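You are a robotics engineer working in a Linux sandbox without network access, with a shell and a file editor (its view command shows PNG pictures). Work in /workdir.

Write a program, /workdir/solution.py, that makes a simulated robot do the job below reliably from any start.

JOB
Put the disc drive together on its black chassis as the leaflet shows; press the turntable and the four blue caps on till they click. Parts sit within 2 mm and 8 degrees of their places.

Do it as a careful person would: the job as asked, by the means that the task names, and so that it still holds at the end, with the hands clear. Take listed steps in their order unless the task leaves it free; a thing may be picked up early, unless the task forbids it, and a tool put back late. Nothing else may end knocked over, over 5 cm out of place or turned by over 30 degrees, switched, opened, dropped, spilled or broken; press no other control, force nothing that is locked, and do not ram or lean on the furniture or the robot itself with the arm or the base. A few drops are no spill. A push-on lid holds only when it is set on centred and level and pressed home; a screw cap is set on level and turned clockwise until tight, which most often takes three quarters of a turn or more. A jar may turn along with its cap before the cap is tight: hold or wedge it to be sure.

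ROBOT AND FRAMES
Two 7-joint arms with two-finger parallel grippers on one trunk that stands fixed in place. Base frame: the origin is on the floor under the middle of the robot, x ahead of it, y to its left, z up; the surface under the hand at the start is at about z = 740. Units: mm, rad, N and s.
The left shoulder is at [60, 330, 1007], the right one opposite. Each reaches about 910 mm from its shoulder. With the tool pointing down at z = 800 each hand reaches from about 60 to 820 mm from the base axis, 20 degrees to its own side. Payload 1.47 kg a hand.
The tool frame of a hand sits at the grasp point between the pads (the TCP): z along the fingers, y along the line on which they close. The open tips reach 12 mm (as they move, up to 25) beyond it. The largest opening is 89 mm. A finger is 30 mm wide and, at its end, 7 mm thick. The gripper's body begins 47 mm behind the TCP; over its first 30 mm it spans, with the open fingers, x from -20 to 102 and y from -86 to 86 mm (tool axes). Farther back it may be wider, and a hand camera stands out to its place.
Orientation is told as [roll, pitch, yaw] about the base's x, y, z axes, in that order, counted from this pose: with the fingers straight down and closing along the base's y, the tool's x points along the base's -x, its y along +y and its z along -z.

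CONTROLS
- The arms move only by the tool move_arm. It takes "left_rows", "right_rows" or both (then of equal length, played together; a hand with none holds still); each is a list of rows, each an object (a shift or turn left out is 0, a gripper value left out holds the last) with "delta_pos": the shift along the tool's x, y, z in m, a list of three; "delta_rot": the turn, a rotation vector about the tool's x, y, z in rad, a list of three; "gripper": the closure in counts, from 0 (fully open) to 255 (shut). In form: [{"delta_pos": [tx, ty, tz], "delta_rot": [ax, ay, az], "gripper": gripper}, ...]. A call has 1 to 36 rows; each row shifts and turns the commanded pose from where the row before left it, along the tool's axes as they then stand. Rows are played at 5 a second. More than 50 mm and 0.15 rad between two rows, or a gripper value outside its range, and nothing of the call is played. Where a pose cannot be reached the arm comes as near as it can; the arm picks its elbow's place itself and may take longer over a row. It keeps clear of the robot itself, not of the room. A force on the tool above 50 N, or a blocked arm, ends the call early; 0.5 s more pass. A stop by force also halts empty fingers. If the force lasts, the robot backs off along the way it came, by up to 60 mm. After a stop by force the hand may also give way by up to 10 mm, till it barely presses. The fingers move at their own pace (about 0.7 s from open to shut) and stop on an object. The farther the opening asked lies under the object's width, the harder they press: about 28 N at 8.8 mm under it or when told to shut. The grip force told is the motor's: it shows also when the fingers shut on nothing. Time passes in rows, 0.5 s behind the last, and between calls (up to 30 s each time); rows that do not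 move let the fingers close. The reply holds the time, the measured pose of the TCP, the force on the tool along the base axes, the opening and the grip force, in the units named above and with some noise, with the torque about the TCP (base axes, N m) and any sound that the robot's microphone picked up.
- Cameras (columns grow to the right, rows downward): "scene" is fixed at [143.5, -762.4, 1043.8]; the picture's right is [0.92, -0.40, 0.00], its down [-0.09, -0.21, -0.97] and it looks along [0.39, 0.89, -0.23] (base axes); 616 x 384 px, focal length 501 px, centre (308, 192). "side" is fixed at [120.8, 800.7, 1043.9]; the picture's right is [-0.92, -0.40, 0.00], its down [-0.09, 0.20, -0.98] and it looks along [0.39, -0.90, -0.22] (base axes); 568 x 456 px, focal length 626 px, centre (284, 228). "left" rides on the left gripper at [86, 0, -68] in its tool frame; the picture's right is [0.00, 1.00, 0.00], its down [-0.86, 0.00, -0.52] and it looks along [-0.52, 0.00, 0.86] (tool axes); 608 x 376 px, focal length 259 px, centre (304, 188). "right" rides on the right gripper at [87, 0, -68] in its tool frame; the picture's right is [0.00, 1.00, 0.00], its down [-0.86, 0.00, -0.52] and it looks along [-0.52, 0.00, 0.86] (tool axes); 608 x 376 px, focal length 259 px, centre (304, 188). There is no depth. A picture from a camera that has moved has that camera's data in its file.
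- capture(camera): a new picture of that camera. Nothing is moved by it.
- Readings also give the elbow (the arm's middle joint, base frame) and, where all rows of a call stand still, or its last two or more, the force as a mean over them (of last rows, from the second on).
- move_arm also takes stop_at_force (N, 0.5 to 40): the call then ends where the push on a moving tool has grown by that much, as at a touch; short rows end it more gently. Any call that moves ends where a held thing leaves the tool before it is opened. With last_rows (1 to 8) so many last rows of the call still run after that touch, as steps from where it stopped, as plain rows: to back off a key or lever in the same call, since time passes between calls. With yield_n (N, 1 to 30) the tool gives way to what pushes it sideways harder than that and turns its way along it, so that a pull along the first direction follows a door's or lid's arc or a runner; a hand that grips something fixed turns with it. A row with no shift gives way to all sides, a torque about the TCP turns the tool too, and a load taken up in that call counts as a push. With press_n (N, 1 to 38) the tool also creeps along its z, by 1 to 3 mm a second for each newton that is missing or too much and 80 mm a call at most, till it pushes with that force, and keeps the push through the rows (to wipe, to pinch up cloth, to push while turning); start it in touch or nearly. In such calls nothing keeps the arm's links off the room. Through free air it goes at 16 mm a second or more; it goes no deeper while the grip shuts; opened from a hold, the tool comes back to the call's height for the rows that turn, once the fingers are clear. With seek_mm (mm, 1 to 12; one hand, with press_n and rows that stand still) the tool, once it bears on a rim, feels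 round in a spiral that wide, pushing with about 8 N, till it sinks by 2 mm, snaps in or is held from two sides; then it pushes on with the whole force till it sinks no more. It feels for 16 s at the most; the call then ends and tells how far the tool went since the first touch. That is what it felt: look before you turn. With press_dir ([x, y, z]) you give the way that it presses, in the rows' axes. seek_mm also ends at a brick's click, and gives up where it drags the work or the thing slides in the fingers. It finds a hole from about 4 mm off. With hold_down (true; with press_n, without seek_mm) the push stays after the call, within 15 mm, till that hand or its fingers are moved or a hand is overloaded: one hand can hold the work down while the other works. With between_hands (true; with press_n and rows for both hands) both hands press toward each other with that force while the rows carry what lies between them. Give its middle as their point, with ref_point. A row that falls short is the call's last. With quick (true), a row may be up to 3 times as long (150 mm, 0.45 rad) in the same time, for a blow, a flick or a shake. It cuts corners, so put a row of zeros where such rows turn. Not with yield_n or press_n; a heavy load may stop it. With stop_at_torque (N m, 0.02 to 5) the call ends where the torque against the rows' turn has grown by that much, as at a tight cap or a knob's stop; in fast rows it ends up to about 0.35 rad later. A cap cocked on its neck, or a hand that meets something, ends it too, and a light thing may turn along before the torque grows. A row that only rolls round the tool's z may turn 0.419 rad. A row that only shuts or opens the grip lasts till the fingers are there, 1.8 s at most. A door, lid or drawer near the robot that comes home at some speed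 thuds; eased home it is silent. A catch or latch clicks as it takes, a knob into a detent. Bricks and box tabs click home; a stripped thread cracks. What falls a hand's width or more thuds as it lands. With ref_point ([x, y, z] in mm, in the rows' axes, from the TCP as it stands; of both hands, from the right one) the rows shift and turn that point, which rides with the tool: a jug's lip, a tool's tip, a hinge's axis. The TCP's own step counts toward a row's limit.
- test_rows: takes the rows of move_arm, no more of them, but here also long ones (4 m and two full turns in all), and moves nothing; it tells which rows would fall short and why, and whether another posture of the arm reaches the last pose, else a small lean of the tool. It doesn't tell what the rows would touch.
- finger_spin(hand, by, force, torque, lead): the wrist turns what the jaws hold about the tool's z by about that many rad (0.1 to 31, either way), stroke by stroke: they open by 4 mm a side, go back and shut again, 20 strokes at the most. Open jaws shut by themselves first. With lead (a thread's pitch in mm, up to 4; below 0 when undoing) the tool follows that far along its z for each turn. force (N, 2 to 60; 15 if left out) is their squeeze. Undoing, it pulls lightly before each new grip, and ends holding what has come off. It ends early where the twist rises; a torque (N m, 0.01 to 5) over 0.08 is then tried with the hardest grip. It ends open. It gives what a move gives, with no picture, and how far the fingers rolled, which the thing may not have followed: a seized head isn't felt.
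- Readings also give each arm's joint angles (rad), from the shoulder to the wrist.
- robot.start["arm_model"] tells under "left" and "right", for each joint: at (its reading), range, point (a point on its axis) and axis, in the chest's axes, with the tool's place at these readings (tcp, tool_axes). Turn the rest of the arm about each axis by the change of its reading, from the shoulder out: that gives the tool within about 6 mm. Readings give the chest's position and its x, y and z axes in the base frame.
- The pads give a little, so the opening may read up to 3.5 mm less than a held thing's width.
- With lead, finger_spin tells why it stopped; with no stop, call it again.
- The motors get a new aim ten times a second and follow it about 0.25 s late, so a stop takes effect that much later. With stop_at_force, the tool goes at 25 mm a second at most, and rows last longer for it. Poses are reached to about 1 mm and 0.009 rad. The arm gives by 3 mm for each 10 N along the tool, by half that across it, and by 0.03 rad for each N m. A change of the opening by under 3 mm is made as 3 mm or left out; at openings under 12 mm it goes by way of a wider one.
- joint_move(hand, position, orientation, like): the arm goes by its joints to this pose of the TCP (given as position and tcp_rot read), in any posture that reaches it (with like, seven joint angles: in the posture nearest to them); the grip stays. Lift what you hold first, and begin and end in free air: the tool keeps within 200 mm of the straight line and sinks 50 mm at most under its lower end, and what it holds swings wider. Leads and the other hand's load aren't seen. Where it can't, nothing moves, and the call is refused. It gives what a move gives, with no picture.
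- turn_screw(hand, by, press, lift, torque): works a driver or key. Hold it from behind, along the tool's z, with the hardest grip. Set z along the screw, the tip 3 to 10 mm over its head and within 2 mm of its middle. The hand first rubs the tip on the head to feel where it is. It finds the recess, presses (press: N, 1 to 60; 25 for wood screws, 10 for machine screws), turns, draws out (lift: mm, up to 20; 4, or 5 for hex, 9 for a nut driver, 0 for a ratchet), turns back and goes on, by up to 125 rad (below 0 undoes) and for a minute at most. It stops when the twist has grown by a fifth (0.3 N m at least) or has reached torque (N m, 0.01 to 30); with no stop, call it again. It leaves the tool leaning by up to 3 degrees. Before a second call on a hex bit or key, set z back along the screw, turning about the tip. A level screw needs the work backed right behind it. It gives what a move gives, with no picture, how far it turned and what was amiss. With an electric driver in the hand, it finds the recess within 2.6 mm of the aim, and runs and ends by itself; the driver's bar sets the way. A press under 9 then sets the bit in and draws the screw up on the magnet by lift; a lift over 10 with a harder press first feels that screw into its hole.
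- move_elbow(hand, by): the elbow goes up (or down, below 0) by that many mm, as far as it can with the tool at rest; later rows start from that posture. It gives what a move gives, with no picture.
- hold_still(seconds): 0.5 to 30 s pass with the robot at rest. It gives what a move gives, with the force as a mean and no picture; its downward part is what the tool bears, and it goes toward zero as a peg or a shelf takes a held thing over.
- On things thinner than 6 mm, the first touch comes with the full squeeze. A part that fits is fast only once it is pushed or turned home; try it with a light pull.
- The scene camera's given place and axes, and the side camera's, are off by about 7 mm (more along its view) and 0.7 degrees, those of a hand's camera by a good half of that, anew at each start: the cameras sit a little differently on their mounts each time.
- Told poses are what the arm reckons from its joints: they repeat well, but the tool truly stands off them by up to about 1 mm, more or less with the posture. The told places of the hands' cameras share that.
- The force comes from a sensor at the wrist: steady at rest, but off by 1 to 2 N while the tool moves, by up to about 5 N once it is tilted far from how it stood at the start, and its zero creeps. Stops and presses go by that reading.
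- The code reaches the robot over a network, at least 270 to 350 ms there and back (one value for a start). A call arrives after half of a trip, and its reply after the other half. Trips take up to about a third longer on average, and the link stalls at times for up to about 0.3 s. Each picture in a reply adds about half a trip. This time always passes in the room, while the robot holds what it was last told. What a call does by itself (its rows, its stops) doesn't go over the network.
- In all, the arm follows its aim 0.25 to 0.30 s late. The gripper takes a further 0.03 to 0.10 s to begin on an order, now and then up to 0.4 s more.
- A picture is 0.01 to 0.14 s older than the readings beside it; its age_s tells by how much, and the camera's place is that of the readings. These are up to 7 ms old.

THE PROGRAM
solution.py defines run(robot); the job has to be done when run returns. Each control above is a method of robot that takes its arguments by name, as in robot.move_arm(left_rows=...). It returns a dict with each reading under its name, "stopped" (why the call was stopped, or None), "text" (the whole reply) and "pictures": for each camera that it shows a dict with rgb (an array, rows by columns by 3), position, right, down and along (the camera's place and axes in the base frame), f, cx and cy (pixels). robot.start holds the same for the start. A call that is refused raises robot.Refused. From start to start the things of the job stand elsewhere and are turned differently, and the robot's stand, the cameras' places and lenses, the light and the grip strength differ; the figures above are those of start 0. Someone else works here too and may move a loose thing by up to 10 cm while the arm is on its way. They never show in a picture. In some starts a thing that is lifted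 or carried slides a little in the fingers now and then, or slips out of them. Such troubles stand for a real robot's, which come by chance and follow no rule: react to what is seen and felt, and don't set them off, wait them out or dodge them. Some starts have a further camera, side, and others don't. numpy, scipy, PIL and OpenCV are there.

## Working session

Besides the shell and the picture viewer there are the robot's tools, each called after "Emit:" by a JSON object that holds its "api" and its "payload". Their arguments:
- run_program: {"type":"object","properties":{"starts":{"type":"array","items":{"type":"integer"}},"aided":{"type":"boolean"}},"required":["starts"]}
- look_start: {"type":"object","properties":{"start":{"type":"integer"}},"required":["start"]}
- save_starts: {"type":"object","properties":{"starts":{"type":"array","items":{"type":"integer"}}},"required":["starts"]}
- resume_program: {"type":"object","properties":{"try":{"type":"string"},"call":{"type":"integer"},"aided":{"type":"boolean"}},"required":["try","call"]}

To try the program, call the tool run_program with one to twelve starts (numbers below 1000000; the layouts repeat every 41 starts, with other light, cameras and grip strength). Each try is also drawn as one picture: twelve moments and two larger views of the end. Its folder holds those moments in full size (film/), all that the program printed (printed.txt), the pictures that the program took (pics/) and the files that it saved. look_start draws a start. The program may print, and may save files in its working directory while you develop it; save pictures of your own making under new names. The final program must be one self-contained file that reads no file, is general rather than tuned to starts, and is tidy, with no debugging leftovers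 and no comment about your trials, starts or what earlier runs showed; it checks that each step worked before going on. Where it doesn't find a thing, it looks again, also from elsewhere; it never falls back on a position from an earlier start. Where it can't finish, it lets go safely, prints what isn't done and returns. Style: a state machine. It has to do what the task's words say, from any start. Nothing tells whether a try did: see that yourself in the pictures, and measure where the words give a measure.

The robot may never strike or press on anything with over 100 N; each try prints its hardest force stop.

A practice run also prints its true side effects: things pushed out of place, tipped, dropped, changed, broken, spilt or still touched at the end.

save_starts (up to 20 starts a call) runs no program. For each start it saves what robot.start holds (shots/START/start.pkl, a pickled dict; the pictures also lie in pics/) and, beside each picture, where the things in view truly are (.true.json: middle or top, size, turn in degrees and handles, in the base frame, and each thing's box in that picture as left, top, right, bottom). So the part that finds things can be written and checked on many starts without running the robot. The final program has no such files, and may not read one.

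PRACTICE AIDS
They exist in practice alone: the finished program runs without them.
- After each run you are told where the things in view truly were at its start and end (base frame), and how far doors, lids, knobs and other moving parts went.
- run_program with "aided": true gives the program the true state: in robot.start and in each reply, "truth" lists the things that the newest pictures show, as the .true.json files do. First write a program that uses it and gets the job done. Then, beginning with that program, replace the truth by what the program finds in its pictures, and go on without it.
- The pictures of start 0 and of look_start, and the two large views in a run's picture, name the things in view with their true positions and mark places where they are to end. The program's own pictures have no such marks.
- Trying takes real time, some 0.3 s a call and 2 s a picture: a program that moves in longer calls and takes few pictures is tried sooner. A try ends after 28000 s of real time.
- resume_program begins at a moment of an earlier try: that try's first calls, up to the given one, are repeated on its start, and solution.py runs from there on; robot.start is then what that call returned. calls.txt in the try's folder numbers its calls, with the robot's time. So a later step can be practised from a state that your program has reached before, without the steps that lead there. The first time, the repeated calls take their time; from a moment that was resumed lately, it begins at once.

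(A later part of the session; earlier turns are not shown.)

```bash
cd /workdir; cat src/d_vision.py src/e_find.py
```

```text
# ---------------------------------------------------------------- pictures and edge fitting

CAMERA_AXES = np.array([[0, 1, 0], [-0.856, 0, -0.517], [-0.517, 0, 0.856]]).T
MOUNT = pose((86.5, 0, -68), Rotation.from_matrix(CAMERA_AXES).as_matrix())
BOARD_COLOUR = np.array([89.0, 128.0, 96.0])
FAINT = 10.0


def chroma(rgb):
    logs = np.log(np.asarray(rgb, np.float32) + 6)
    return logs[..., 0] - logs[..., 1], logs[..., 2] - logs[..., 1]


def board_colour(picture):
    """How the green board looks to this camera."""
    rgb = np.asarray(picture["rgb"], np.float32)
    red, blue = chroma(rgb)
    green = (red < -0.2) & (blue < -0.05) & (rgb[..., 1] > 35)
    return np.median(rgb[green], 0) if green.mean() > 0.01 else BOARD_COLOUR


def tints_of(rgb):
    """The colour class of each pixel of a picture that is balanced on the board."""
    red, blue = chroma(rgb)
    return np.select([(blue > 0.2) & (red < -0.05), (red > 0.4) & (red + blue > 0.15), (blue < -0.55) & (red > 0.33),
                      blue < -0.55, (red < -0.17) & (blue < -0.1), (red > 0.04) & (blue < -0.17), rgb[..., 1] > 88],
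                     [BLUE, RED, ORANGE, GOLD, GREEN, WOOD, LIGHT], DARK).astype(np.uint8)


def camera_axes(picture):
    return Rotation.from_matrix(np.array([picture["right"], picture["down"], picture["along"]]).T).as_matrix()


class View:
    """A picture with the pose of its camera: a mount on the tool, or without an opening, in the room."""

    def __init__(self, picture, balance, tool, mount=np.eye(4), opening=None):
        self.tool, self.mount, self.opening = tool, mount, opening
        self.fingers = [] if opening is None else [(gripper_outline(opening), tool)]
        self.focal = picture["f"]
        self.middle = np.array([picture["cx"], picture["cy"]]) - 0.5
        self.rgb = cv2.GaussianBlur(np.asarray(picture["rgb"], np.float32), (0, 0), 0.6)
        self.rgb *= np.float32(BOARD_COLOUR / balance)
        self.size = np.array(self.rgb.shape[1::-1])
        self.tints = tints_of(self.rgb)
        across, down = (cv2.Sobel(self.rgb, cv2.CV_32F, *d, scale=1 / 8) for d in ((1, 0), (0, 1)))
        self.tensor = np.dstack([(a * b).sum(2) for a, b in ((across, across), (across, down), (down, down))])

    @property
    def camera(self):
        return self.tool @ self.mount

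    @property
    def eye(self):
        return self.camera[:3, 3]

    def project(self, points):
        local = apply(inverse(self.camera), points)
        return self.focal * local[..., :2] / np.maximum(local[..., 2:], 1.0) + self.middle

    def rays(self, pixels):
        flat = (np.asarray(pixels, float) - self.middle) / self.focal
        return np.concatenate([flat, np.ones_like(flat[..., :1])], -1) @ self.camera[:3, :3].T

    def on_level(self, pixels, height):
        rays = self.rays(pixels)
        return self.eye + rays * (height - self.eye[2]) / np.minimum(rays[..., 2:], -1e-3)

    def frames(self, points, border=3):
        pixels = self.project(points)
        return ((pixels > border) & (pixels < self.size - 1 - border)).all(-1)

    def shows(self, points, blockers=()):
        """Which points lie in the picture with neither the fingers nor a blocker in front of them."""
        seen = self.frames(points)
        for shape, frame in (*self.fingers, *blockers):
            into = inverse(frame)
            seen[seen] = ~shape.hides(apply(into, self.eye), apply(into, points[seen]))
        return seen

    def sample(self, image, pixels, interpolation=cv2.INTER_LINEAR):
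        pixels = np.asarray(pixels, np.float32)
        return cv2.remap(image, pixels[..., 0], pixels[..., 1], interpolation, borderMode=cv2.BORDER_REPLICATE)

    def tints_at(self, points):
        columns, rows = np.clip(np.rint(self.project(points)), 0, self.size - 1).astype(int).T
        return self.tints[rows, columns]


def showing(views, point, count=4):
    """The views that show the point best."""
    return sorted((view for view in views if view.shows(point[None])[0]),
                  key=lambda view: np.linalg.norm(view.eye - point) + 0.3 * np.linalg.norm(view.project(point) - view.middle))[:count]


class Outline:
    """Where a shape's edges fall in a view, and how they move when the shape does."""

    def __init__(self, view, shape, frame, blockers=(), own=False):
        self.view = view
        points, directions = shape.edges(apply(inverse(frame), view.eye))
        points, directions = apply(frame, points), directions @ frame[:3, :3].T
        tangents = view.project(points + 0.1 * directions) - view.project(points)
        keep = view.frames(points) if own else view.shows(points, blockers)
        keep &= np.linalg.norm(tangents, axis=1) > 0.01
        self.points = points[keep]
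        self.pixels = view.project(self.points)
        self.tangents = unit(tangents[keep])
        self.normals = self.tangents[:, ::-1] * [-1, 1]
        self.flow = np.stack([view.project(self.points + 0.01 * axis) - self.pixels for axis in np.eye(3)], 2) * 100
        self.push = np.einsum("ni,nij->nj", self.normals, self.flow)

    def __len__(self):
        return len(self.points)

    def slopes(self, pivot):
        """Pixels across each edge for a shift along, and a turn about, each axis through the pivot."""
        return np.hstack([self.push, np.cross(self.points - pivot, self.push)])

    def support(self, shifts):
        """For each shift of the shape, the summed evidence (0 to 1 a point) of edges that run its way."""
        if not len(self):
            return np.zeros(len(shifts))
        tensor = self.view.sample(self.view.tensor, self.pixels + np.einsum("nij,kj->kni", self.flow, shifts))
        across, along = (np.sqrt(np.maximum((tensor * np.stack([a * a, 2 * a * b, b * b], 1)).sum(2), 0))
                         for a, b in (self.normals.T, self.tangents.T))
        strength = np.maximum(across - along, 0)
        return (strength / (strength + FAINT)).sum(1)

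    def gaps(self, reach):
        """The distance in pixels to the best edge within reach across each point, and its weight."""
        if not len(self):
            return np.zeros(0), np.zeros(0)
        steps = np.arange(-reach - 0.75, reach + 0.76, 0.25)
        line = self.pixels[:, None] + steps[:, None] * self.normals[:, None]
        colours = sum(self.view.sample(self.view.rgb, line + side * self.tangents[:, None], cv2.INTER_CUBIC)
                      for side in (-1, 0, 1)) / 3
        slope, steps = np.linalg.norm(colours[:, 4:] - colours[:, :-4], axis=2), steps[3:-3]
        before, at, after = slope[:, :-2], slope[:, 1:-1], slope[:, 2:]
        strength = (at > before) * (at >= after) * at / (at + 1.5 * FAINT)
        best = np.arange(len(self)), (strength * np.exp(-(steps / reach) ** 2)).argmax(1)
        bend = np.minimum(before[best] - 2 * at[best] + after[best], -1e-6)
        gaps = steps[best[1]] + 0.25 * np.clip(0.5 * (before[best] - after[best]) / bend, -1, 1)
        return gaps, np.where(strength[best] > 0.15, strength[best], 0)


def robust_step(slopes, gaps, weights, reach, pull, spread):
    """The step that closes the gaps, outliers aside, and lies within about spread of pull."""
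    step = np.zeros(len(spread))
    for _ in range(6):
        weighted = slopes.T * weights / (1 + ((gaps - slopes @ step) / (0.35 * reach)) ** 2)
        step = np.linalg.solve(weighted @ slopes + np.diag(spread ** -2.0), weighted @ gaps + pull / spread ** 2)
    return step


def slide(shape, frame, views, span, blockers=(), depth=0.0):
    """The frame shifted, by up to span sideways and depth in height, to where its edges fit best."""
    sideways = np.linspace(-span, span, 2 * int(min(span / 0.75, 14)) + 1)
    heights = np.linspace(-depth, depth, 2 * int(min(depth / 1.3, 4)) + 1)
    shifts = lattice(sideways, sideways, heights)
    support = sum(Outline(view, shape, frame, blockers).support(shifts) for view in views)
    return shifted(frame, shifts[np.argmax(support)])


def refine(shape, frame, views, spread, blockers=(), prior=None, axes=np.eye(3), reaches=(2.5, 1.8, 1.3, 1.0)):
    """The frame that fits the edges best. spread is the doubt of the prior along and about the axes.
    Outlines may look a little swollen or shrunk, which says nothing about distance."""
    prior, basis = frame if prior is None else prior, np.kron(np.eye(2), axes)
    spread = np.r_[spread, 0.3 / np.linalg.norm(shape.high - shape.low)]
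    for reach in reaches:
        outlines = [Outline(view, shape, frame, blockers) for view in views]
        middle = apply(frame, shape.middle)
        slopes = np.vstack([np.c_[o.slopes(middle) @ basis, (o.push * (o.points - middle)).sum(1)] for o in outlines])
        gaps, weights = joined([o.gaps(reach) for o in outlines])
        centre = pose(shape.middle)
        pull = difference(prior @ centre, frame @ centre) @ basis
        step = robust_step(slopes, gaps, weights, reach, np.r_[pull, 0], spread)
        frame = nudged(frame @ centre, basis @ step[:6]) @ inverse(centre)
    return frame


def edge_score(shape, frame, views, blockers=()):
    """The mean evidence for the shape's visible edges, 0 to 1."""
    outlines = [Outline(view, shape, frame, blockers) for view in views]
    return sum(o.support(np.zeros((1, 3)))[0] for o in outlines) / (sum(map(len, outlines)) + 5)


def paint_score(kind, frame, views, blockers=()):
    """How well the colours in and around the part's outline agree with its paints, -1 to 1."""
    shape, into = kind.shape, inverse(frame)
    worth = np.array([[(tint in solid.paint) * 2 - 1 if solid.paint else 0 for tint in range(8)] for solid in shape.solids])
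    agreed, counted = 0, 10
    for view in views:
        outline = view.project(apply(frame, shape.hull))
        low, high = np.maximum(outline.min(0) - 4, 0), np.minimum(outline.max(0) + 4, view.size - 1)
        step = max((high - low).max() / 24, 1)
        pixels = lattice(np.arange(low[0], high[0], step), np.arange(low[1], high[1], step))
        points = view.eye + unit(view.rays(pixels)) * np.linalg.norm(apply(frame, shape.middle) - view.eye)
        entries = shape.entries(apply(into, view.eye), apply(into, points))
        inside = np.isfinite(entries.min(0))
        points[inside] = view.eye + (points[inside] - view.eye) * entries.min(0)[inside, None]
        tints = view.tints_at(points)
        marks = np.where(inside, worth[entries.argmin(0), tints], -1 * np.isin(tints, kind.tints))
        marks = marks[view.shows(points, blockers)]
        agreed, counted = agreed + marks.sum(), counted + np.abs(marks).sum()
    return agreed / counted

# ---------------------------------------------------------------- maps, and finding things

MAP_CORNER, MAP_SIZE = np.array([100, -800, 0]), np.array([1100, 1600])


def disc(radius):
    return cv2.getStructuringElement(cv2.MORPH_ELLIPSE, (2 * radius + 1,) * 2)


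class Relief:
    """A height map, a millimetre to a cell, with a tight and a roomy margin."""

    def __init__(self, heights, solids=()):
        self.heights = heights.astype(np.float32)
        for shape, frame in solids:
            hull, into = apply(frame, shape.hull), inverse(frame)
            (x0, y0), (x1, y1) = self.cells(hull.min(0) - 1), self.cells(hull.max(0) + 2)
            points = lattice(np.arange(x0, x1), np.arange(y0, y1), [TABLE]) + MAP_CORNER
            above = np.array([*hull.mean(0)[:2], 1e5])
            shares = np.minimum(shape.entries(apply(into, above), apply(into, points)).min(0), 1)
            tops = above[2] + shares.reshape(x1 - x0, y1 - y0) * (TABLE - above[2])
            self.heights[x0:x1, y0:y1] = np.maximum(self.heights[x0:x1, y0:y1], tops)
        self.tight, self.roomy = cv2.dilate(self.heights, disc(1)), cv2.dilate(self.heights, disc(4))

    @staticmethod
    def cells(points):
        cells = np.clip(np.rint((points - MAP_CORNER)[..., :2]), 0, MAP_SIZE - 1).astype(int)
        return cells[..., 0], cells[..., 1]

    def headroom(self, frames, points):
        """For each frame, how far its lowest point stays above the tight and above the roomy map."""
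        placed = points @ frames[..., :3, :3].swapaxes(-1, -2) + frames[..., None, :3, 3]
        cells = self.cells(placed)
        return [(placed[..., 2] - heights[cells]).min(-1) for heights in (self.tight, self.roomy)]


class Chart:
    """For each cell of a map: the share of the views that see each tint just above the given heights."""
    CELL = 2

    def __init__(self, views, heights=np.full(MAP_SIZE, TABLE + 4), blockers=()):
        heights = heights[::self.CELL, ::self.CELL]
        points = lattice(*map(range, heights.shape), [0]) * self.CELL + MAP_CORNER
        points[:, 2] = heights.ravel() + 5
        votes = np.zeros((8, len(points)), np.float32)
        for view in views:
            seen = np.flatnonzero(view.shows(points, blockers))
            votes[view.tints_at(points[seen]), seen] += 1
        self.points = points.reshape(*heights.shape, 3)
        self.shares = (votes / np.maximum(votes.sum(0), 1)).reshape(8, *heights.shape)
        self.bare = self.shares[GREEN] + self.shares[WOOD]
        self.grey = self.shares[LIGHT] + self.shares[DARK]
        self.coloured = self.shares[[ORANGE, GOLD, BLUE, RED]].sum(0)

    def beyond(self, shape, frame):
        """How far each cell lies outside the shape's bounds, seen from above."""
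        return (np.abs(apply(inverse(frame), self.points) - shape.middle) - (shape.high - shape.middle))[..., :2].max(-1)

    def best_rectangle(self, worth, size, yaws):
        """The mean worth in the rectangle that covers most of it, and that rectangle's frame."""
        found = []
        for yaw in yaws:
            outline = cv2.boxPoints(((0, 0), tuple(np.divide(size, self.CELL)), np.degrees(yaw)))
            half = int(np.abs(outline).max()) + 1
            patch = cv2.fillConvexPoly(np.zeros((2 * half + 1,) * 2, np.float32), np.int32(np.rint(outline + half)), 1)
            means = cv2.filter2D(np.float32(worth), -1, patch.T / patch.sum(), borderType=cv2.BORDER_CONSTANT)
            cell = np.unravel_index(means.argmax(), means.shape)
            found.append((means[cell], pose((*self.points[cell][:2], TABLE + 8), turn(Z * yaw))))
        return max(found, key=lambda item: item[0])

    def bench(self):
        """Rough frames of the board and of the chassis on it, or None. Their y axes point away from the robot."""
        cover, board = self.best_rectangle(self.shares[GREEN] - self.shares[WOOD], BOARD.high[:2] * 2,
                                           np.radians(np.arange(-140, -39, 2)))
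        worth = np.where(self.beyond(BOARD, board) < 0, self.grey - 0.2 * self.shares[LIGHT] + self.coloured - self.bare, -1)
        fill, chassis = self.best_rectangle(worth, CHASSIS.high[:2] * 2,
                                            bearing(board[:3, 0]) + np.radians(np.arange(-30, 31, 3)))
        return (board, chassis) if cover > 0.3 and fill > 0.2 else None

    def leaflet(self, board):
        """The frame of the leaflet, which leans back from where the table's wood turns to paper; or None."""
        paper = self.grey - self.bare
        worth = np.where(apply(inverse(board), self.points)[..., 1] > BOARD.high[1],
                         np.roll(paper, -4, 0) - np.roll(paper, 4, 0), 0)
        step, foot = self.best_rectangle(worth * (self.beyond(BOARD, board) < 170), (420, 8),
                                         bearing(board[:3, 0]) + np.radians(np.arange(-16, 17, 1)))
        return foot @ pose((0, -4, -8), turn(X * LEAFLET_SLOPE)) if step > 1 else None

    def free_table(self, board):
        """The cells on and near the board where nothing but parts can be."""
        beyond = self.beyond(BOARD, board)
        patches, _ = ndimage.label(ndimage.binary_opening(self.bare > 0.6, iterations=2) | (beyond < 32))
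        return (beyond < 140) & ndimage.binary_fill_holes(patches == patches.flat[beyond.argmin()])

    def ground(self, board):
        """Heights of the board, the leaflet and the table; what is unknown counts as ever higher farther off."""
        before = apply(inverse(board), self.points)[..., 1] < -BOARD.high[1]
        known = self.free_table(board) | (self.beyond(BOARD, board) < 70) | before & (self.beyond(BOARD, board) < 300)
        heights = TABLE + np.minimum(0.9 * self.CELL * ndimage.distance_transform_edt(~known), 150)
        leaflet = self.leaflet(board)
        stands = [leaflet] if leaflet is not None else [board @ pose((x, 165, -8), turn(X * LEAFLET_SLOPE)) for x in (-90, 90)]
        return Relief(np.kron(heights, np.ones((self.CELL,) * 2)), [(BOARD, board), *[(LEAFLET, frame) for frame in stands]])

    def blobs(self, covered):
        """The place, radius and tints of each part-sized patch of covered cells."""
        covered = np.uint8(ndimage.binary_fill_holes(covered))
        while (depth := cv2.distanceTransform(covered, cv2.DIST_L2, 5) * self.CELL).max() > 4.2:
            cell = np.unravel_index(cv2.GaussianBlur(depth, (0, 0), 1.5).argmax(), depth.shape)
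            spans = np.linalg.norm((self.points - self.points[cell])[..., :2], axis=2)
            yield self.points[cell], depth.max(), np.flatnonzero(self.shares[:, spans < depth.max()].mean(1) > 0.2)
            covered[spans < 1.45 * depth.max() + 4] = 0


def upright_or_tipped(frame, kind):
    """The same pose; a round part is spun so that its y axis is level."""
    if kind.sides:
        return frame
    return pose(frame[:3, 3], turn(Z * bearing(frame[:3, 2])) @ turn(Y * tilt_of(frame)))


@cache
def attitudes(kind):
    """The ways that a part may rest, upright ones first."""
    rings = ((0, 1), (18, 6), (36, 12), (62, 12), (90, 24), (140, 12), (180, 1))[:5 if kind.reversible else 7]
    spins = np.arange(0, 2 * np.pi / kind.sides, np.pi / 12) if kind.sides else [0]
    return [turn(Z * azimuth) @ turn(Y * np.radians(tilt)) @ turn(Z * spin) for tilt, count in rings
            for azimuth in np.arange(count) * 2 * np.pi / count for spin in (spins if tilt < 50 or count == 1 else spins[::6])]


def fit_score(kind, frame, views, blockers):
    return edge_score(kind.shape, frame, views, blockers) + 0.3 * paint_score(kind, frame, views, blockers)


def identify(kind, middle, views, blockers, span, tipped=True):
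    """The score and frame of the best fit of such a part within span of middle."""
    shape, guesses = kind.shape, []
    for axes in attitudes(kind):
        if tipped or axes[2, 2] > 0.999:
            frame = slide(shape, pose(middle - axes @ shape.middle, axes), views, span, blockers, depth=4)
            guesses.append((edge_score(shape, frame, views, blockers), frame))
    guesses.sort(key=lambda guess: -guess[0])
    level = next(frame for _, frame in guesses if tilt_of(frame) < 0.01)
    level = refine(shape, level, views, (2, 2, 2, 0.002, 0.002, 0.15), blockers)
    fits = [(fit_score(kind, level, views, blockers) + 0.03, level)]
    for _, frame in guesses[:5 * tipped]:
        frame = refine(shape, frame, views, (2, 2, 2, 0.15, 0.15, 0.15), blockers, reaches=(2.5, 2.5, 1.8, 1.3, 1))
        fits.append((fit_score(kind, frame, views, blockers), frame))
    score, frame = max(fits, key=lambda fit: fit[0])
    return score, upright_or_tipped(frame, kind)


def fit_large(shape, guesses, views, blockers, span, tilt):
    """The edge score and frame of the best fit of the chassis, deck or board near any of the guesses."""
    guesses = sorted((slide(shape, guess, views, span, blockers, depth=30 * tilt) for guess in guesses),
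                     key=lambda frame: -edge_score(shape, frame, views, blockers))
    fits = [refine(shape, guess, views, (4, 4, 0.3 + 30 * tilt, tilt, tilt, 0.04), blockers, reaches=(5, 3.5, 2.5, 1.8, 1.3, 1))
            for guess in guesses[:3]]
    return max(((edge_score(shape, frame, views, blockers), frame) for frame in fits), key=lambda fit: fit[0])


def find_deck(chart, views, chassis, free):
    """The edge score and frame of the deck where it lies loose."""
    worth = np.where(chart.beyond(CHASSIS, chassis) > 3, chart.grey, chart.shares[LIGHT]) * free - chart.bare
    _, middle = chart.best_rectangle(worth, DECK.high[:2] * 2, np.radians(np.arange(0, 180, 4)))
    tilts = [np.zeros(3), *[0.1 * heading(angle) for angle in np.arange(6) * np.pi / 3]]
    guesses = [nudged(spun(middle, spin), np.r_[0, 0, 3, tilt]) for spin in (0, np.pi) for tilt in tilts]
    return fit_large(DECK, guesses, showing(views, middle[:3, 3]), (), 7, 0.1)
```

```bash
cd /workdir; cat src/f_arm.py src/g_plan.py src/h_job.py
```

```text
# ---------------------------------------------------------------- the arms

WRIST_BACK, ARM_LENGTH = 247, 706
ROW_SHIFT, ROW_TURN, CALL_ROWS = 45, 0.14, 36


def swing_and_yaw(frame):
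    swing = tipped_to(-frame[:3, 2])
    return turn_vector(swing), bearing(-swing.T @ frame[:3, 0])


class Arm:
    """One arm and its camera. It keeps track of the commanded pose, from which the rows are counted."""

    def __init__(self, robot, name):
        self.robot, self.name, self.side = robot, name, 1 if name == "left" else -1
        self.shoulder = np.add(robot.start["chest position"], (60, 330 * self.side, 0))
        self.balance = board_colour(robot.start["pictures"][name])
        self.mount = MOUNT
        self.note(robot.start)
        self.aim = self.tool

    def note(self, reply):
        def reading(key):
            return np.array(reply[f"{self.name}_{key}"], float)
        self.tool = pose(reading("position"), Rotation.from_euler("xyz", reading("tcp_rot")).as_matrix() @ tool_axes(0))
        self.opening, self.force = float(reading("grip_width")), reading("wrist_force")
        self.joints, self.reply = reading("joint angles"), reply

    def view_of(self, picture):
        tool = pose(self.tool[:3, 3], camera_axes(picture) @ MOUNT[:3, :3].T)
        return View(picture, self.balance, tool, self.mount, self.opening)

    def look(self):
        view = self.view_of(self.robot.capture(camera=self.name)["pictures"][self.name])
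        self.tool = view.tool
        return view

    def facing(self, frames):
        """The turn of the hand about its fingers: 0 with the camera turned away from the shoulder."""
        down, camera = frames[..., :3, 2], frames[..., :3, 0]
        level = camera - (down - Z) * camera[..., 2:] / np.minimum(down[..., 2:] - 1, -0.1)
        return self.side * (bearing(level) - bearing(frames[..., :3, 3] - WRIST_BACK * down - self.shoulder))

    def roll_at(self, frames):
        """About where the last joint stands at these poses."""
        return wrap(self.joints[6] + self.facing(frames) - self.facing(self.tool))

    def reaches(self, frames, spare=0.0):
        outward = frames[..., :3, 3] - WRIST_BACK * frames[..., :3, 2] - self.shoulder
        span = np.linalg.norm(outward, axis=-1)
        backward = -(unit(outward) * frames[..., :3, 2]).sum(-1)
        return (span < ARM_LENGTH - spare) & (span > 200) & (backward < 0.35) & (np.abs(self.roll_at(frames)) < 2.7)

    def way(self, goals, row_shift=ROW_SHIFT):
        """Poses a row apart, from the commanded one through the goals; the wrist turns within its range."""
        frames = []
        for last, goal in zip([self.aim, *goals], goals):
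            (swing, yaw), (new_swing, new_yaw) = swing_and_yaw(last), swing_and_yaw(goal)
            shift, spin = goal[:3, 3] - last[:3, 3], wrap(new_yaw - yaw)
            if abs(spin) > 0.2:
                roll = self.side * (self.roll_at(goal) - self.roll_at(last))
                spin = roll + wrap(spin - roll)
            count = int(max(np.linalg.norm(shift) / row_shift,
                            (np.linalg.norm(new_swing - swing) + abs(spin)) / ROW_TURN)) + 1
            frames += [pose(last[:3, 3] + share * shift,
                            turn(swing + share * (new_swing - swing)) @ tool_axes(yaw + share * spin))
                       for share in np.arange(1, count + 1) / count]
        return frames

    def rows(self, frames, opening=None):
        grip = {} if opening is None else {"gripper": int(np.clip(round((WIDEST - opening) / 0.349), 0, 255))}
        steps = [inverse(before) @ after for before, after in zip([self.aim, *frames], frames)]
        return [{"delta_pos": (step[:3, 3] / 1000).tolist(), "delta_rot": turn_vector(step[:3, :3]).tolist(), **grip}
                for step in steps]

    def can_follow(self, goals):
        frames = self.way(goals)
        reply = self.robot.test_rows(**{f"{self.name}_rows": self.rows(frames[::-(len(frames) // CALL_ROWS + 1)][::-1])})
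        return "every row is in reach" in reply

    def move(self, *goals, opening=None, rest=2, row_shift=ROW_SHIFT, **options):
        """Goes through the goals and rests for some rows. False if the move was stopped or fell short."""
        frames = self.way(goals, row_shift)
        frames += [(frames or [self.aim])[-1]] * rest
        for first in range(0, len(frames), CALL_ROWS):
            batch = frames[first:first + CALL_ROWS]
            self.note(self.robot.move_arm(**{f"{self.name}_rows": self.rows(batch, opening)}, **options))
            miss = difference(self.tool, batch[-1])
            if self.reply["stopped"] or np.linalg.norm(miss[:3]) > 6 or np.linalg.norm(miss[3:]) > 0.05:
                self.aim = self.tool
                return False
            self.aim = batch[-1]
        if goals and rest and not options:
            self.aim = nudged(self.aim, 0.45 * miss)
        return True

    def grip(self, opening):
        return self.move(opening=opening, rest=4)

    def rise(self, height, **options):
        return self.move(shifted(self.aim, Z * height), **options)

    def calibrate(self, views, chassis):
        """Finds the camera's place on the tool from the open fingers and the chassis, and returns the chassis."""
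        guess, finger_views = chassis, [view for view in views if view.opening > WIDEST - 1]
        shifts = lattice(*[np.arange(-12, 12.1, 1.0)] * 3)
        support = sum(Outline(view, OPEN_FINGERS, view.tool, own=True).support(-shifts @ view.tool[:3, :3].T)
                      for view in finger_views[:3])
        self.mount = shifted(self.mount, shifts[support.argmax()])
        for view in views:
            view.mount = self.mount
        chassis = max((slide(CHASSIS, nudged(guess, np.r_[0, 0, 0, 0, 0, yaw]), views, 21)
                       for yaw in np.radians(np.arange(-8, 9, 2))), key=lambda frame: edge_score(CHASSIS, frame, views))
        level = pose((*chassis[:2, 3], TABLE + 8), chassis[:3, :3])
        spread = np.array([5, 5, 4, 0.003, 0.003, 0.05, 5, 5, 6, 0.012, 0.012, 0.012])
        for reach in (6, 4, 3, 2, 1.5, 1.2, 1, 1):
            outlines = [(Outline(view, CHASSIS, chassis), 1) for view in views]
            outlines += [(Outline(view, OPEN_FINGERS, view.tool, own=True), 0) for view in finger_views]
            slopes = np.vstack([np.c_[outline.slopes(chassis[:3, 3]) * in_room,
                                      -outline.slopes(outline.view.eye) @ np.kron(np.eye(2), outline.view.tool[:3, :3])]
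                                for outline, in_room in outlines])
            gaps, weights = joined([outline.gaps(reach) for outline, _ in outlines])
            step = robust_step(slopes, gaps, weights, reach,
                               np.r_[difference(level, chassis), difference(MOUNT, self.mount)], spread)
            chassis, self.mount = nudged(chassis, step[:6]), nudged(self.mount, step[6:])
            for view in views:
                view.mount = self.mount
        return chassis

# ---------------------------------------------------------------- grasps and routes

@dataclass
class Grasp:
    """A way to hold a part: the tool's pose in the part's frame, which may be spun by any of spins."""
    cost: float
    width: float
    tool: np.ndarray
    spins: np.ndarray
    points: np.ndarray


@cache
def grasps_for(kind):
    """All holds that give the pads enough to grip and keep the gripper off the part, the best first."""
    count, found = kind.sides or 24, []
    spins = np.array([spun(np.eye(4), angle) for angle in np.arange(count) * 2 * np.pi / count])
    for rank, (yaw, width, low, high, length) in enumerate(kind.holds):
        tip, points = tip_reach(width), gripper_points(width)
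        anchor = np.array([*kind.handle, (low + high) / 2])
        face = lattice(np.arange(-length / 2, length / 2 + 1, 2), [0], np.arange(low, high, 0.5) - anchor[2])
        leans = np.radians([0, 10, -10, 18, -20, -30, -40, -50, -62, -75, -90, 90])
        for lean, offset, depth, flip in lattice(leans, (0, 4, -4, 7, -7, 10, -10, 12, -12), np.arange(-3, 13, 1.5),
                                                 (0, np.pi)[:1 + (kind.sides == 1)]):
            pad = np.array([offset, 0, tip - depth])
            x, _, z = (face @ tool_axes(0, lean) + pad).T
            touched = face[(np.abs(x) < 14) & (z < tip - 1), 2]
            axes = tool_axes(yaw + flip, lean)
            tool = pose(anchor - axes @ pad, axes)
            if len(touched) and np.ptp(touched) >= 3 and not kind.shape.hides(Z * 1e5, apply(tool, points) - Z).any():
                cost = 0.4 * rank + 2 * abs(lean) + 0.04 * abs(offset) + 0.25 * max(0, 9 - np.ptp(touched))
                found.append(Grasp(cost + 0.01 * abs(depth), width, tool, spins, points))
    return sorted(found, key=lambda grasp: grasp.cost)


def pose_costs(arm, tools, points, relief):
    """What speaks against standing at each of these tool poses; inf where the arm can't."""
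    raised = tools.copy()
    raised[:, 2, 3] += 45
    costs = np.full(len(tools), np.inf)
    able = arm.reaches(tools, 4) & arm.reaches(raised, 2) & (tools[:, 2, 2] < -0.3) & (np.abs(tools[:, 2, 1]) < 0.5)
    if able.any():
        tools = tools[able]
        tight, roomy = relief.headroom(tools, points)
        costs[able] = (np.where(tight > 1.2, 0, np.inf) + 0.6 * (roomy < 2) + 4 * np.abs(tools[:, 2, 1])
                       + 1 + tools[:, 2, 2] + 0.3 * ~arm.reaches(tools, 25) + 0.4 * (np.abs(arm.roll_at(tools)) > 2.3))
    return costs


@dataclass
class Plan:
    """Pick with this arm and grasp; then bring the part to the goal of this number, spun by spin."""
    cost: float
    arm: Arm
    width: float
    held: np.ndarray
    goal: int
    spin: np.ndarray


def plan_transfer(arm, kind, start, goals, relief, limit=np.inf):
    """The cheapest plan to take the part from start to one of the goals, which are (frame, cost); or None."""
    best = None
    for grasp in grasps_for(kind):
        if grasp.cost >= limit:
            break
        tools = grasp.spins @ grasp.tool
        rolls = arm.roll_at(start @ tools)
        picking = grasp.cost + pose_costs(arm, start @ tools, grasp.points, relief) + 0.04 * np.abs(rolls - arm.joints[6])
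        for number, (goal, extra) in enumerate(goals):
            if picking.min() + extra >= limit:
                continue
            placing = extra + pose_costs(arm, goal @ tools, grasp.points, relief)
            costs = picking[:, None] + placing + 0.06 * np.abs(rolls[:, None] - arm.roll_at(goal @ tools))
            if costs.min() < limit:
                limit, (pick, place) = costs.min(), np.unravel_index(costs.argmin(), costs.shape)
                best = Plan(limit, arm, grasp.width, inverse(tools[pick]), number,
                            grasp.spins[place] @ inverse(grasp.spins[pick]))
    return best


def viewpoints(arm, target, spots, distance, relief, wish=None):
    """Tool poses, all turned alike, that show the target at these spots (right, down) of the picture; or []."""
    roll, lean = wish or (arm.joints[6], 0.0)
    yaws, leans, distances = lattice(swing_and_yaw(arm.aim)[1] + np.arange(24) * np.pi / 12,
                                     (0, 0.3, -0.3, -0.6, -0.85), distance * np.array([1, 1.25, 1.55, 1.9])).T
    axes = np.array([tool_axes(*angles) for angles in zip(yaws, leans)])
    sights = unit(np.c_[spots, np.ones(len(spots))]) @ arm.mount[:3, :3].T
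    tools = np.tile(np.eye(4), (len(axes), len(spots), 1, 1))
    tools[..., :3, :3] = axes[:, None]
    tools[..., :3, 3] = target - (arm.mount[:3, 3] + distances[:, None, None] * sights) @ axes.swapaxes(1, 2)
    able = (arm.reaches(tools, 6) & (relief.headroom(tools, gripper_points(arm.opening))[1] > 14)).all(1)
    costs = 2 * np.abs(leans - lean) + 0.25 * np.abs(arm.roll_at(tools[:, 0]) - roll) + 3 * distances / distance
    return list(tools[np.where(able, costs, np.inf).argmin()]) if able.any() else []


def routes(arm, goal, points, relief, hub):
    """Ways to the goal on which these points of the tool stay clear: the lowest first, then round by the hub."""
    for detour in (False, True):
        for level in (0, *max(min(arm.aim[2, 3], goal[2, 3]), 760) + np.array([15, 30, 50, 80, 120])):
            up, over = (pose((*frame[:2, 3], max(frame[2, 3], level)), frame[:3, :3]) for frame in (arm.aim, goal))
            turning = [pose((*hub[:2], max(up[2, 3], over[2, 3])), frame[:3, :3]) for frame in (up, over)] * detour
            frames = np.array(arm.way([up, *turning, over], 8)[len(arm.way([up], 8)) - 1:])
            if relief.headroom(frames, points)[1].min() > 5:
                yield [up, *turning, over, goal]

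# ---------------------------------------------------------------- the job

@dataclass(eq=False)
class Thing:
    """Something loose on the bench: the kinds it may be, the likeliest first, and the room it takes."""
    kinds: list
    shape: Shape
    frame: np.ndarray


class Stuck(Exception):
    """The arm has no safe way to where it should go."""


AROUND = ((-0.55, -0.1), (0, -0.5), (0.55, -0.1))


class Assembly:
    def __init__(self, robot):
        self.robot, self.arms = robot, [Arm(robot, "left"), Arm(robot, "right")]
        self.arm = None
        self.things, self.built = [], {}

    def run(self):
        state = self.set_up
        while state:
            try:
                state = state()
            except Stuck:
                print('STUCK')
                self.arm.grip(WIDEST)
                self.arm.rise(30)
                state = self.survey
                self.stuck = getattr(self, 'stuck', 0) + 1
                if self.stuck > 5:
                    return

    def solids(self, without=None):
        return [(CHASSIS, self.chassis), *[(seat.kind.shape, frame) for seat, frame in self.built.items()],
                *[(thing.shape, thing.frame) for thing in self.things if thing is not without]]

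    def relief(self, without=None):
        return Relief(self.ground.heights, self.solids(without))

    def base_of(self, seat):
        return dict(self.solids()[:1 + len(self.built)])[seat.base]

    def travel(self, goal, relief, opening=None, load=np.zeros((0, 3))):
        arm = self.arm
        points = np.vstack([gripper_points(arm.opening), gripper_points(opening or arm.opening), load])
        for way in itertools.islice(routes(arm, goal, points, relief, self.board[:3, 3] - 110 * X), 4):
            if arm.can_follow(way):
                if arm.move(*way, opening=opening):
                    return
                break
        raise Stuck

    def use(self, arm):
        if arm is not self.arm:
            self.arm = self.arms[arm is self.arms[0]]
            park = pose((400, 470 * self.arm.side, 1010), tool_axes(self.arm.side * 1.9))
            self.travel(park, self.relief())
            self.arm = arm

    def look_at(self, target, spots, distance, wish=None):
        relief, views = self.relief(), []
        tools = viewpoints(self.arm, target, spots, distance, relief, wish)
        if tools and np.linalg.norm((tools[-1] - self.arm.aim)[:3, 3]) < np.linalg.norm((tools[0] - self.arm.aim)[:3, 3]):
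            tools.reverse()
        for tool in tools:
            self.travel(tool, relief)
            views.append(self.arm.look())
        return views

    def set_up(self):
        pictures = self.robot.start["pictures"]
        views = [arm.view_of(pictures[arm.name]) for arm in self.arms]
        scene = pictures["scene"]
        views.append(View(scene, board_colour(scene), pose(scene["position"], camera_axes(scene))))
        self.board, self.chassis = find_bench(views)
        self.leaflet = self.board @ pose((0, 175, -8), turn(X * LEAFLET_SLOPE))
        self.ground = Relief(Relief.around(self.board).heights, [(LEAFLET, self.leaflet)])
        for arm in self.arms:
            self.use(arm)
            middle = self.chassis[:3, 3] + 10 * Z
            views = self.look_at(middle, ((-0.3, -0.1), (0.3, -0.25)), 200, (-1.9, 0))
            views += self.look_at(middle, ((0, -0.1),), 200, (-0.6, -0.3))
            self.chassis = arm.calibrate(views, self.chassis)
        return self.survey

    def choose(self):
        self.seat = next((seat for seat in SEATS if seat not in self.built), None)
        if self.seat is None:
            return None
        found = [thing for thing in self.things if self.seat.kind in thing.kinds]
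        self.thing = min(found, key=lambda thing: tilt_of(thing.frame))
        return self.examine

    def plan(self):
        seat, thing = self.seat, self.thing
        goal, relief = self.base_of(seat) @ pose(seat.place), self.relief(thing)
        self.goals = [(shifted(goal, Z * height), 0.15 * height) for height in (0, 3, 6) if height <= seat.mouth - 4]
        plans = [plan_transfer(arm, seat.kind, thing.frame, self.goals, relief) for arm in self.arms]
        self.transfer = min(filter(None, plans), key=lambda plan: plan.cost + 0.5 * (plan.arm is not self.arm))
        return self.pick

    def pick(self):
        plan, thing = self.transfer, self.thing
        arm, shape = plan.arm, thing.shape
        self.use(arm)
        self.travel(shifted(thing.frame @ inverse(plan.held), 26 * Z), self.relief(), plan.width + 8)
        view = arm.look()
        frame = slide(shape, thing.frame, [view], 3)
        thing.frame = refine(shape, frame, [view], (2, 2, 0.3, 0.01, 0.01, 0.02))
        tool = thing.frame @ inverse(plan.held)
        arm.move(shifted(tool, 16 * Z), rest=0)
        arm.move(tool, stop_at_force=6)
        arm.grip(plan.width - 9)
        view = arm.look()
        self.held = inverse(arm.tool) @ thing.frame
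        self.held = self.in_hand(view)
        self.things.remove(thing)
        arm.rise(12, row_shift=6, rest=0)
        return self.insert

    def in_hand(self, view):
        held = self.held.copy()
        held[1, 3] -= apply(held, (*self.seat.kind.handle, 6))[1]
        shape, frame = self.seat.kind.shape, view.tool @ held
        across = view.tool[:3, 1]
        axes = np.array([np.cross(across, Z), across, Z]).T
        found = refine(shape, frame, [view], (1, 0.1, 0.2, 0.005, 0.02, 0.01), axes=axes)
        return inverse(view.tool) @ found

    def insert(self):
        arm, seat, plan = self.arm, self.seat, self.transfer
        shape, place = seat.kind.shape, pose(seat.place) @ plan.spin
        base = self.base_of(seat)
        self.travel(shifted(base @ place, Z * (seat.mouth + 8)) @ inverse(self.held), self.relief(),
                    load=apply(self.held, shape.hull))
        for offset in ((0, 0), (0, 0), (1.2, 0), (-1.2, 0), (0, 1.2), (0, -1.2), (2.4, 0), (-2.4, 0)):
            view = arm.look()
            self.held = self.in_hand(view)
            blockers = [(shape, view.tool @ self.held), *[solid for solid in self.solids()[:1 + len(self.built)] if solid[0] is not seat.base]]
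            old = base
            base = refine(seat.base, slide(seat.base, base, [view], 4, blockers), [view], (2, 2, 0.3, 0.003, 0.003, 0.02), blockers)
            print('  base', difference(base, old) * [1, 1, 1, 57, 57, 57], base[2, 3].round(2), 'e%.2f' % edge_score(seat.base, base, [view], blockers))
            goal = base @ place @ inverse(self.held)
            across = view.tool[:3, 1]
            aimed = shifted(goal, offset[0] * np.cross(across, -Z) + offset[1] * across)
            arm.move(shifted(aimed, Z * (seat.mouth + 5)))
            arm.move(shifted(aimed, Z * (seat.mouth + 2)))
            print('  over', (arm.tool - aimed)[:3, 3] @ arm.tool[:3, :3])
            arm.move(shifted(aimed, Z * (3 * plan.goal - 3 * (plan.goal == 0))), row_shift=1.5, stop_at_force=5)
            height = (arm.tool - goal)[2, 3]
            print('  height', (arm.tool - goal)[:3, 3] @ arm.tool[:3, :3], 'planned', 3 * plan.goal, 'mouth', seat.mouth, offset)
            if height < max(seat.mouth - 3, 3 * plan.goal + 1):
                break
            arm.move(shifted(goal, Z * (seat.mouth + 8)))
        if seat.clicks:
            for force in (15, 25, 38):
                arm.move(shifted(arm.aim, -20 * Z), row_shift=1.2, stop_at_force=force)
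                print('  pressed', (arm.tool - goal)[:3, 3], arm.reply['text'])
                if 'click' in arm.reply['text']:
                    break
        arm.grip(plan.width + RELEASE)
        arm.move(shifted(arm.aim, Z * 28), row_shift=10)
        view = arm.look()
        print('  true', [(t['centre'], t['tilt']) for t in view.truth if NAMES.get(t['name']) is seat.kind and np.linalg.norm(t['centre'] - (base @ place)[:3, 3]) < 25], apply(base @ place, shape.middle))
        self.built[seat] = base @ place
        if seat.kind in (DECKS, SPINDLE_MOTORS):
            self.built[seat] = refine(shape, base @ place, [view], (1, 1, 0.3, 0.003, 0.003, 0.01))
        return self.choose


def run(robot):
    Assembly(robot).run()
```

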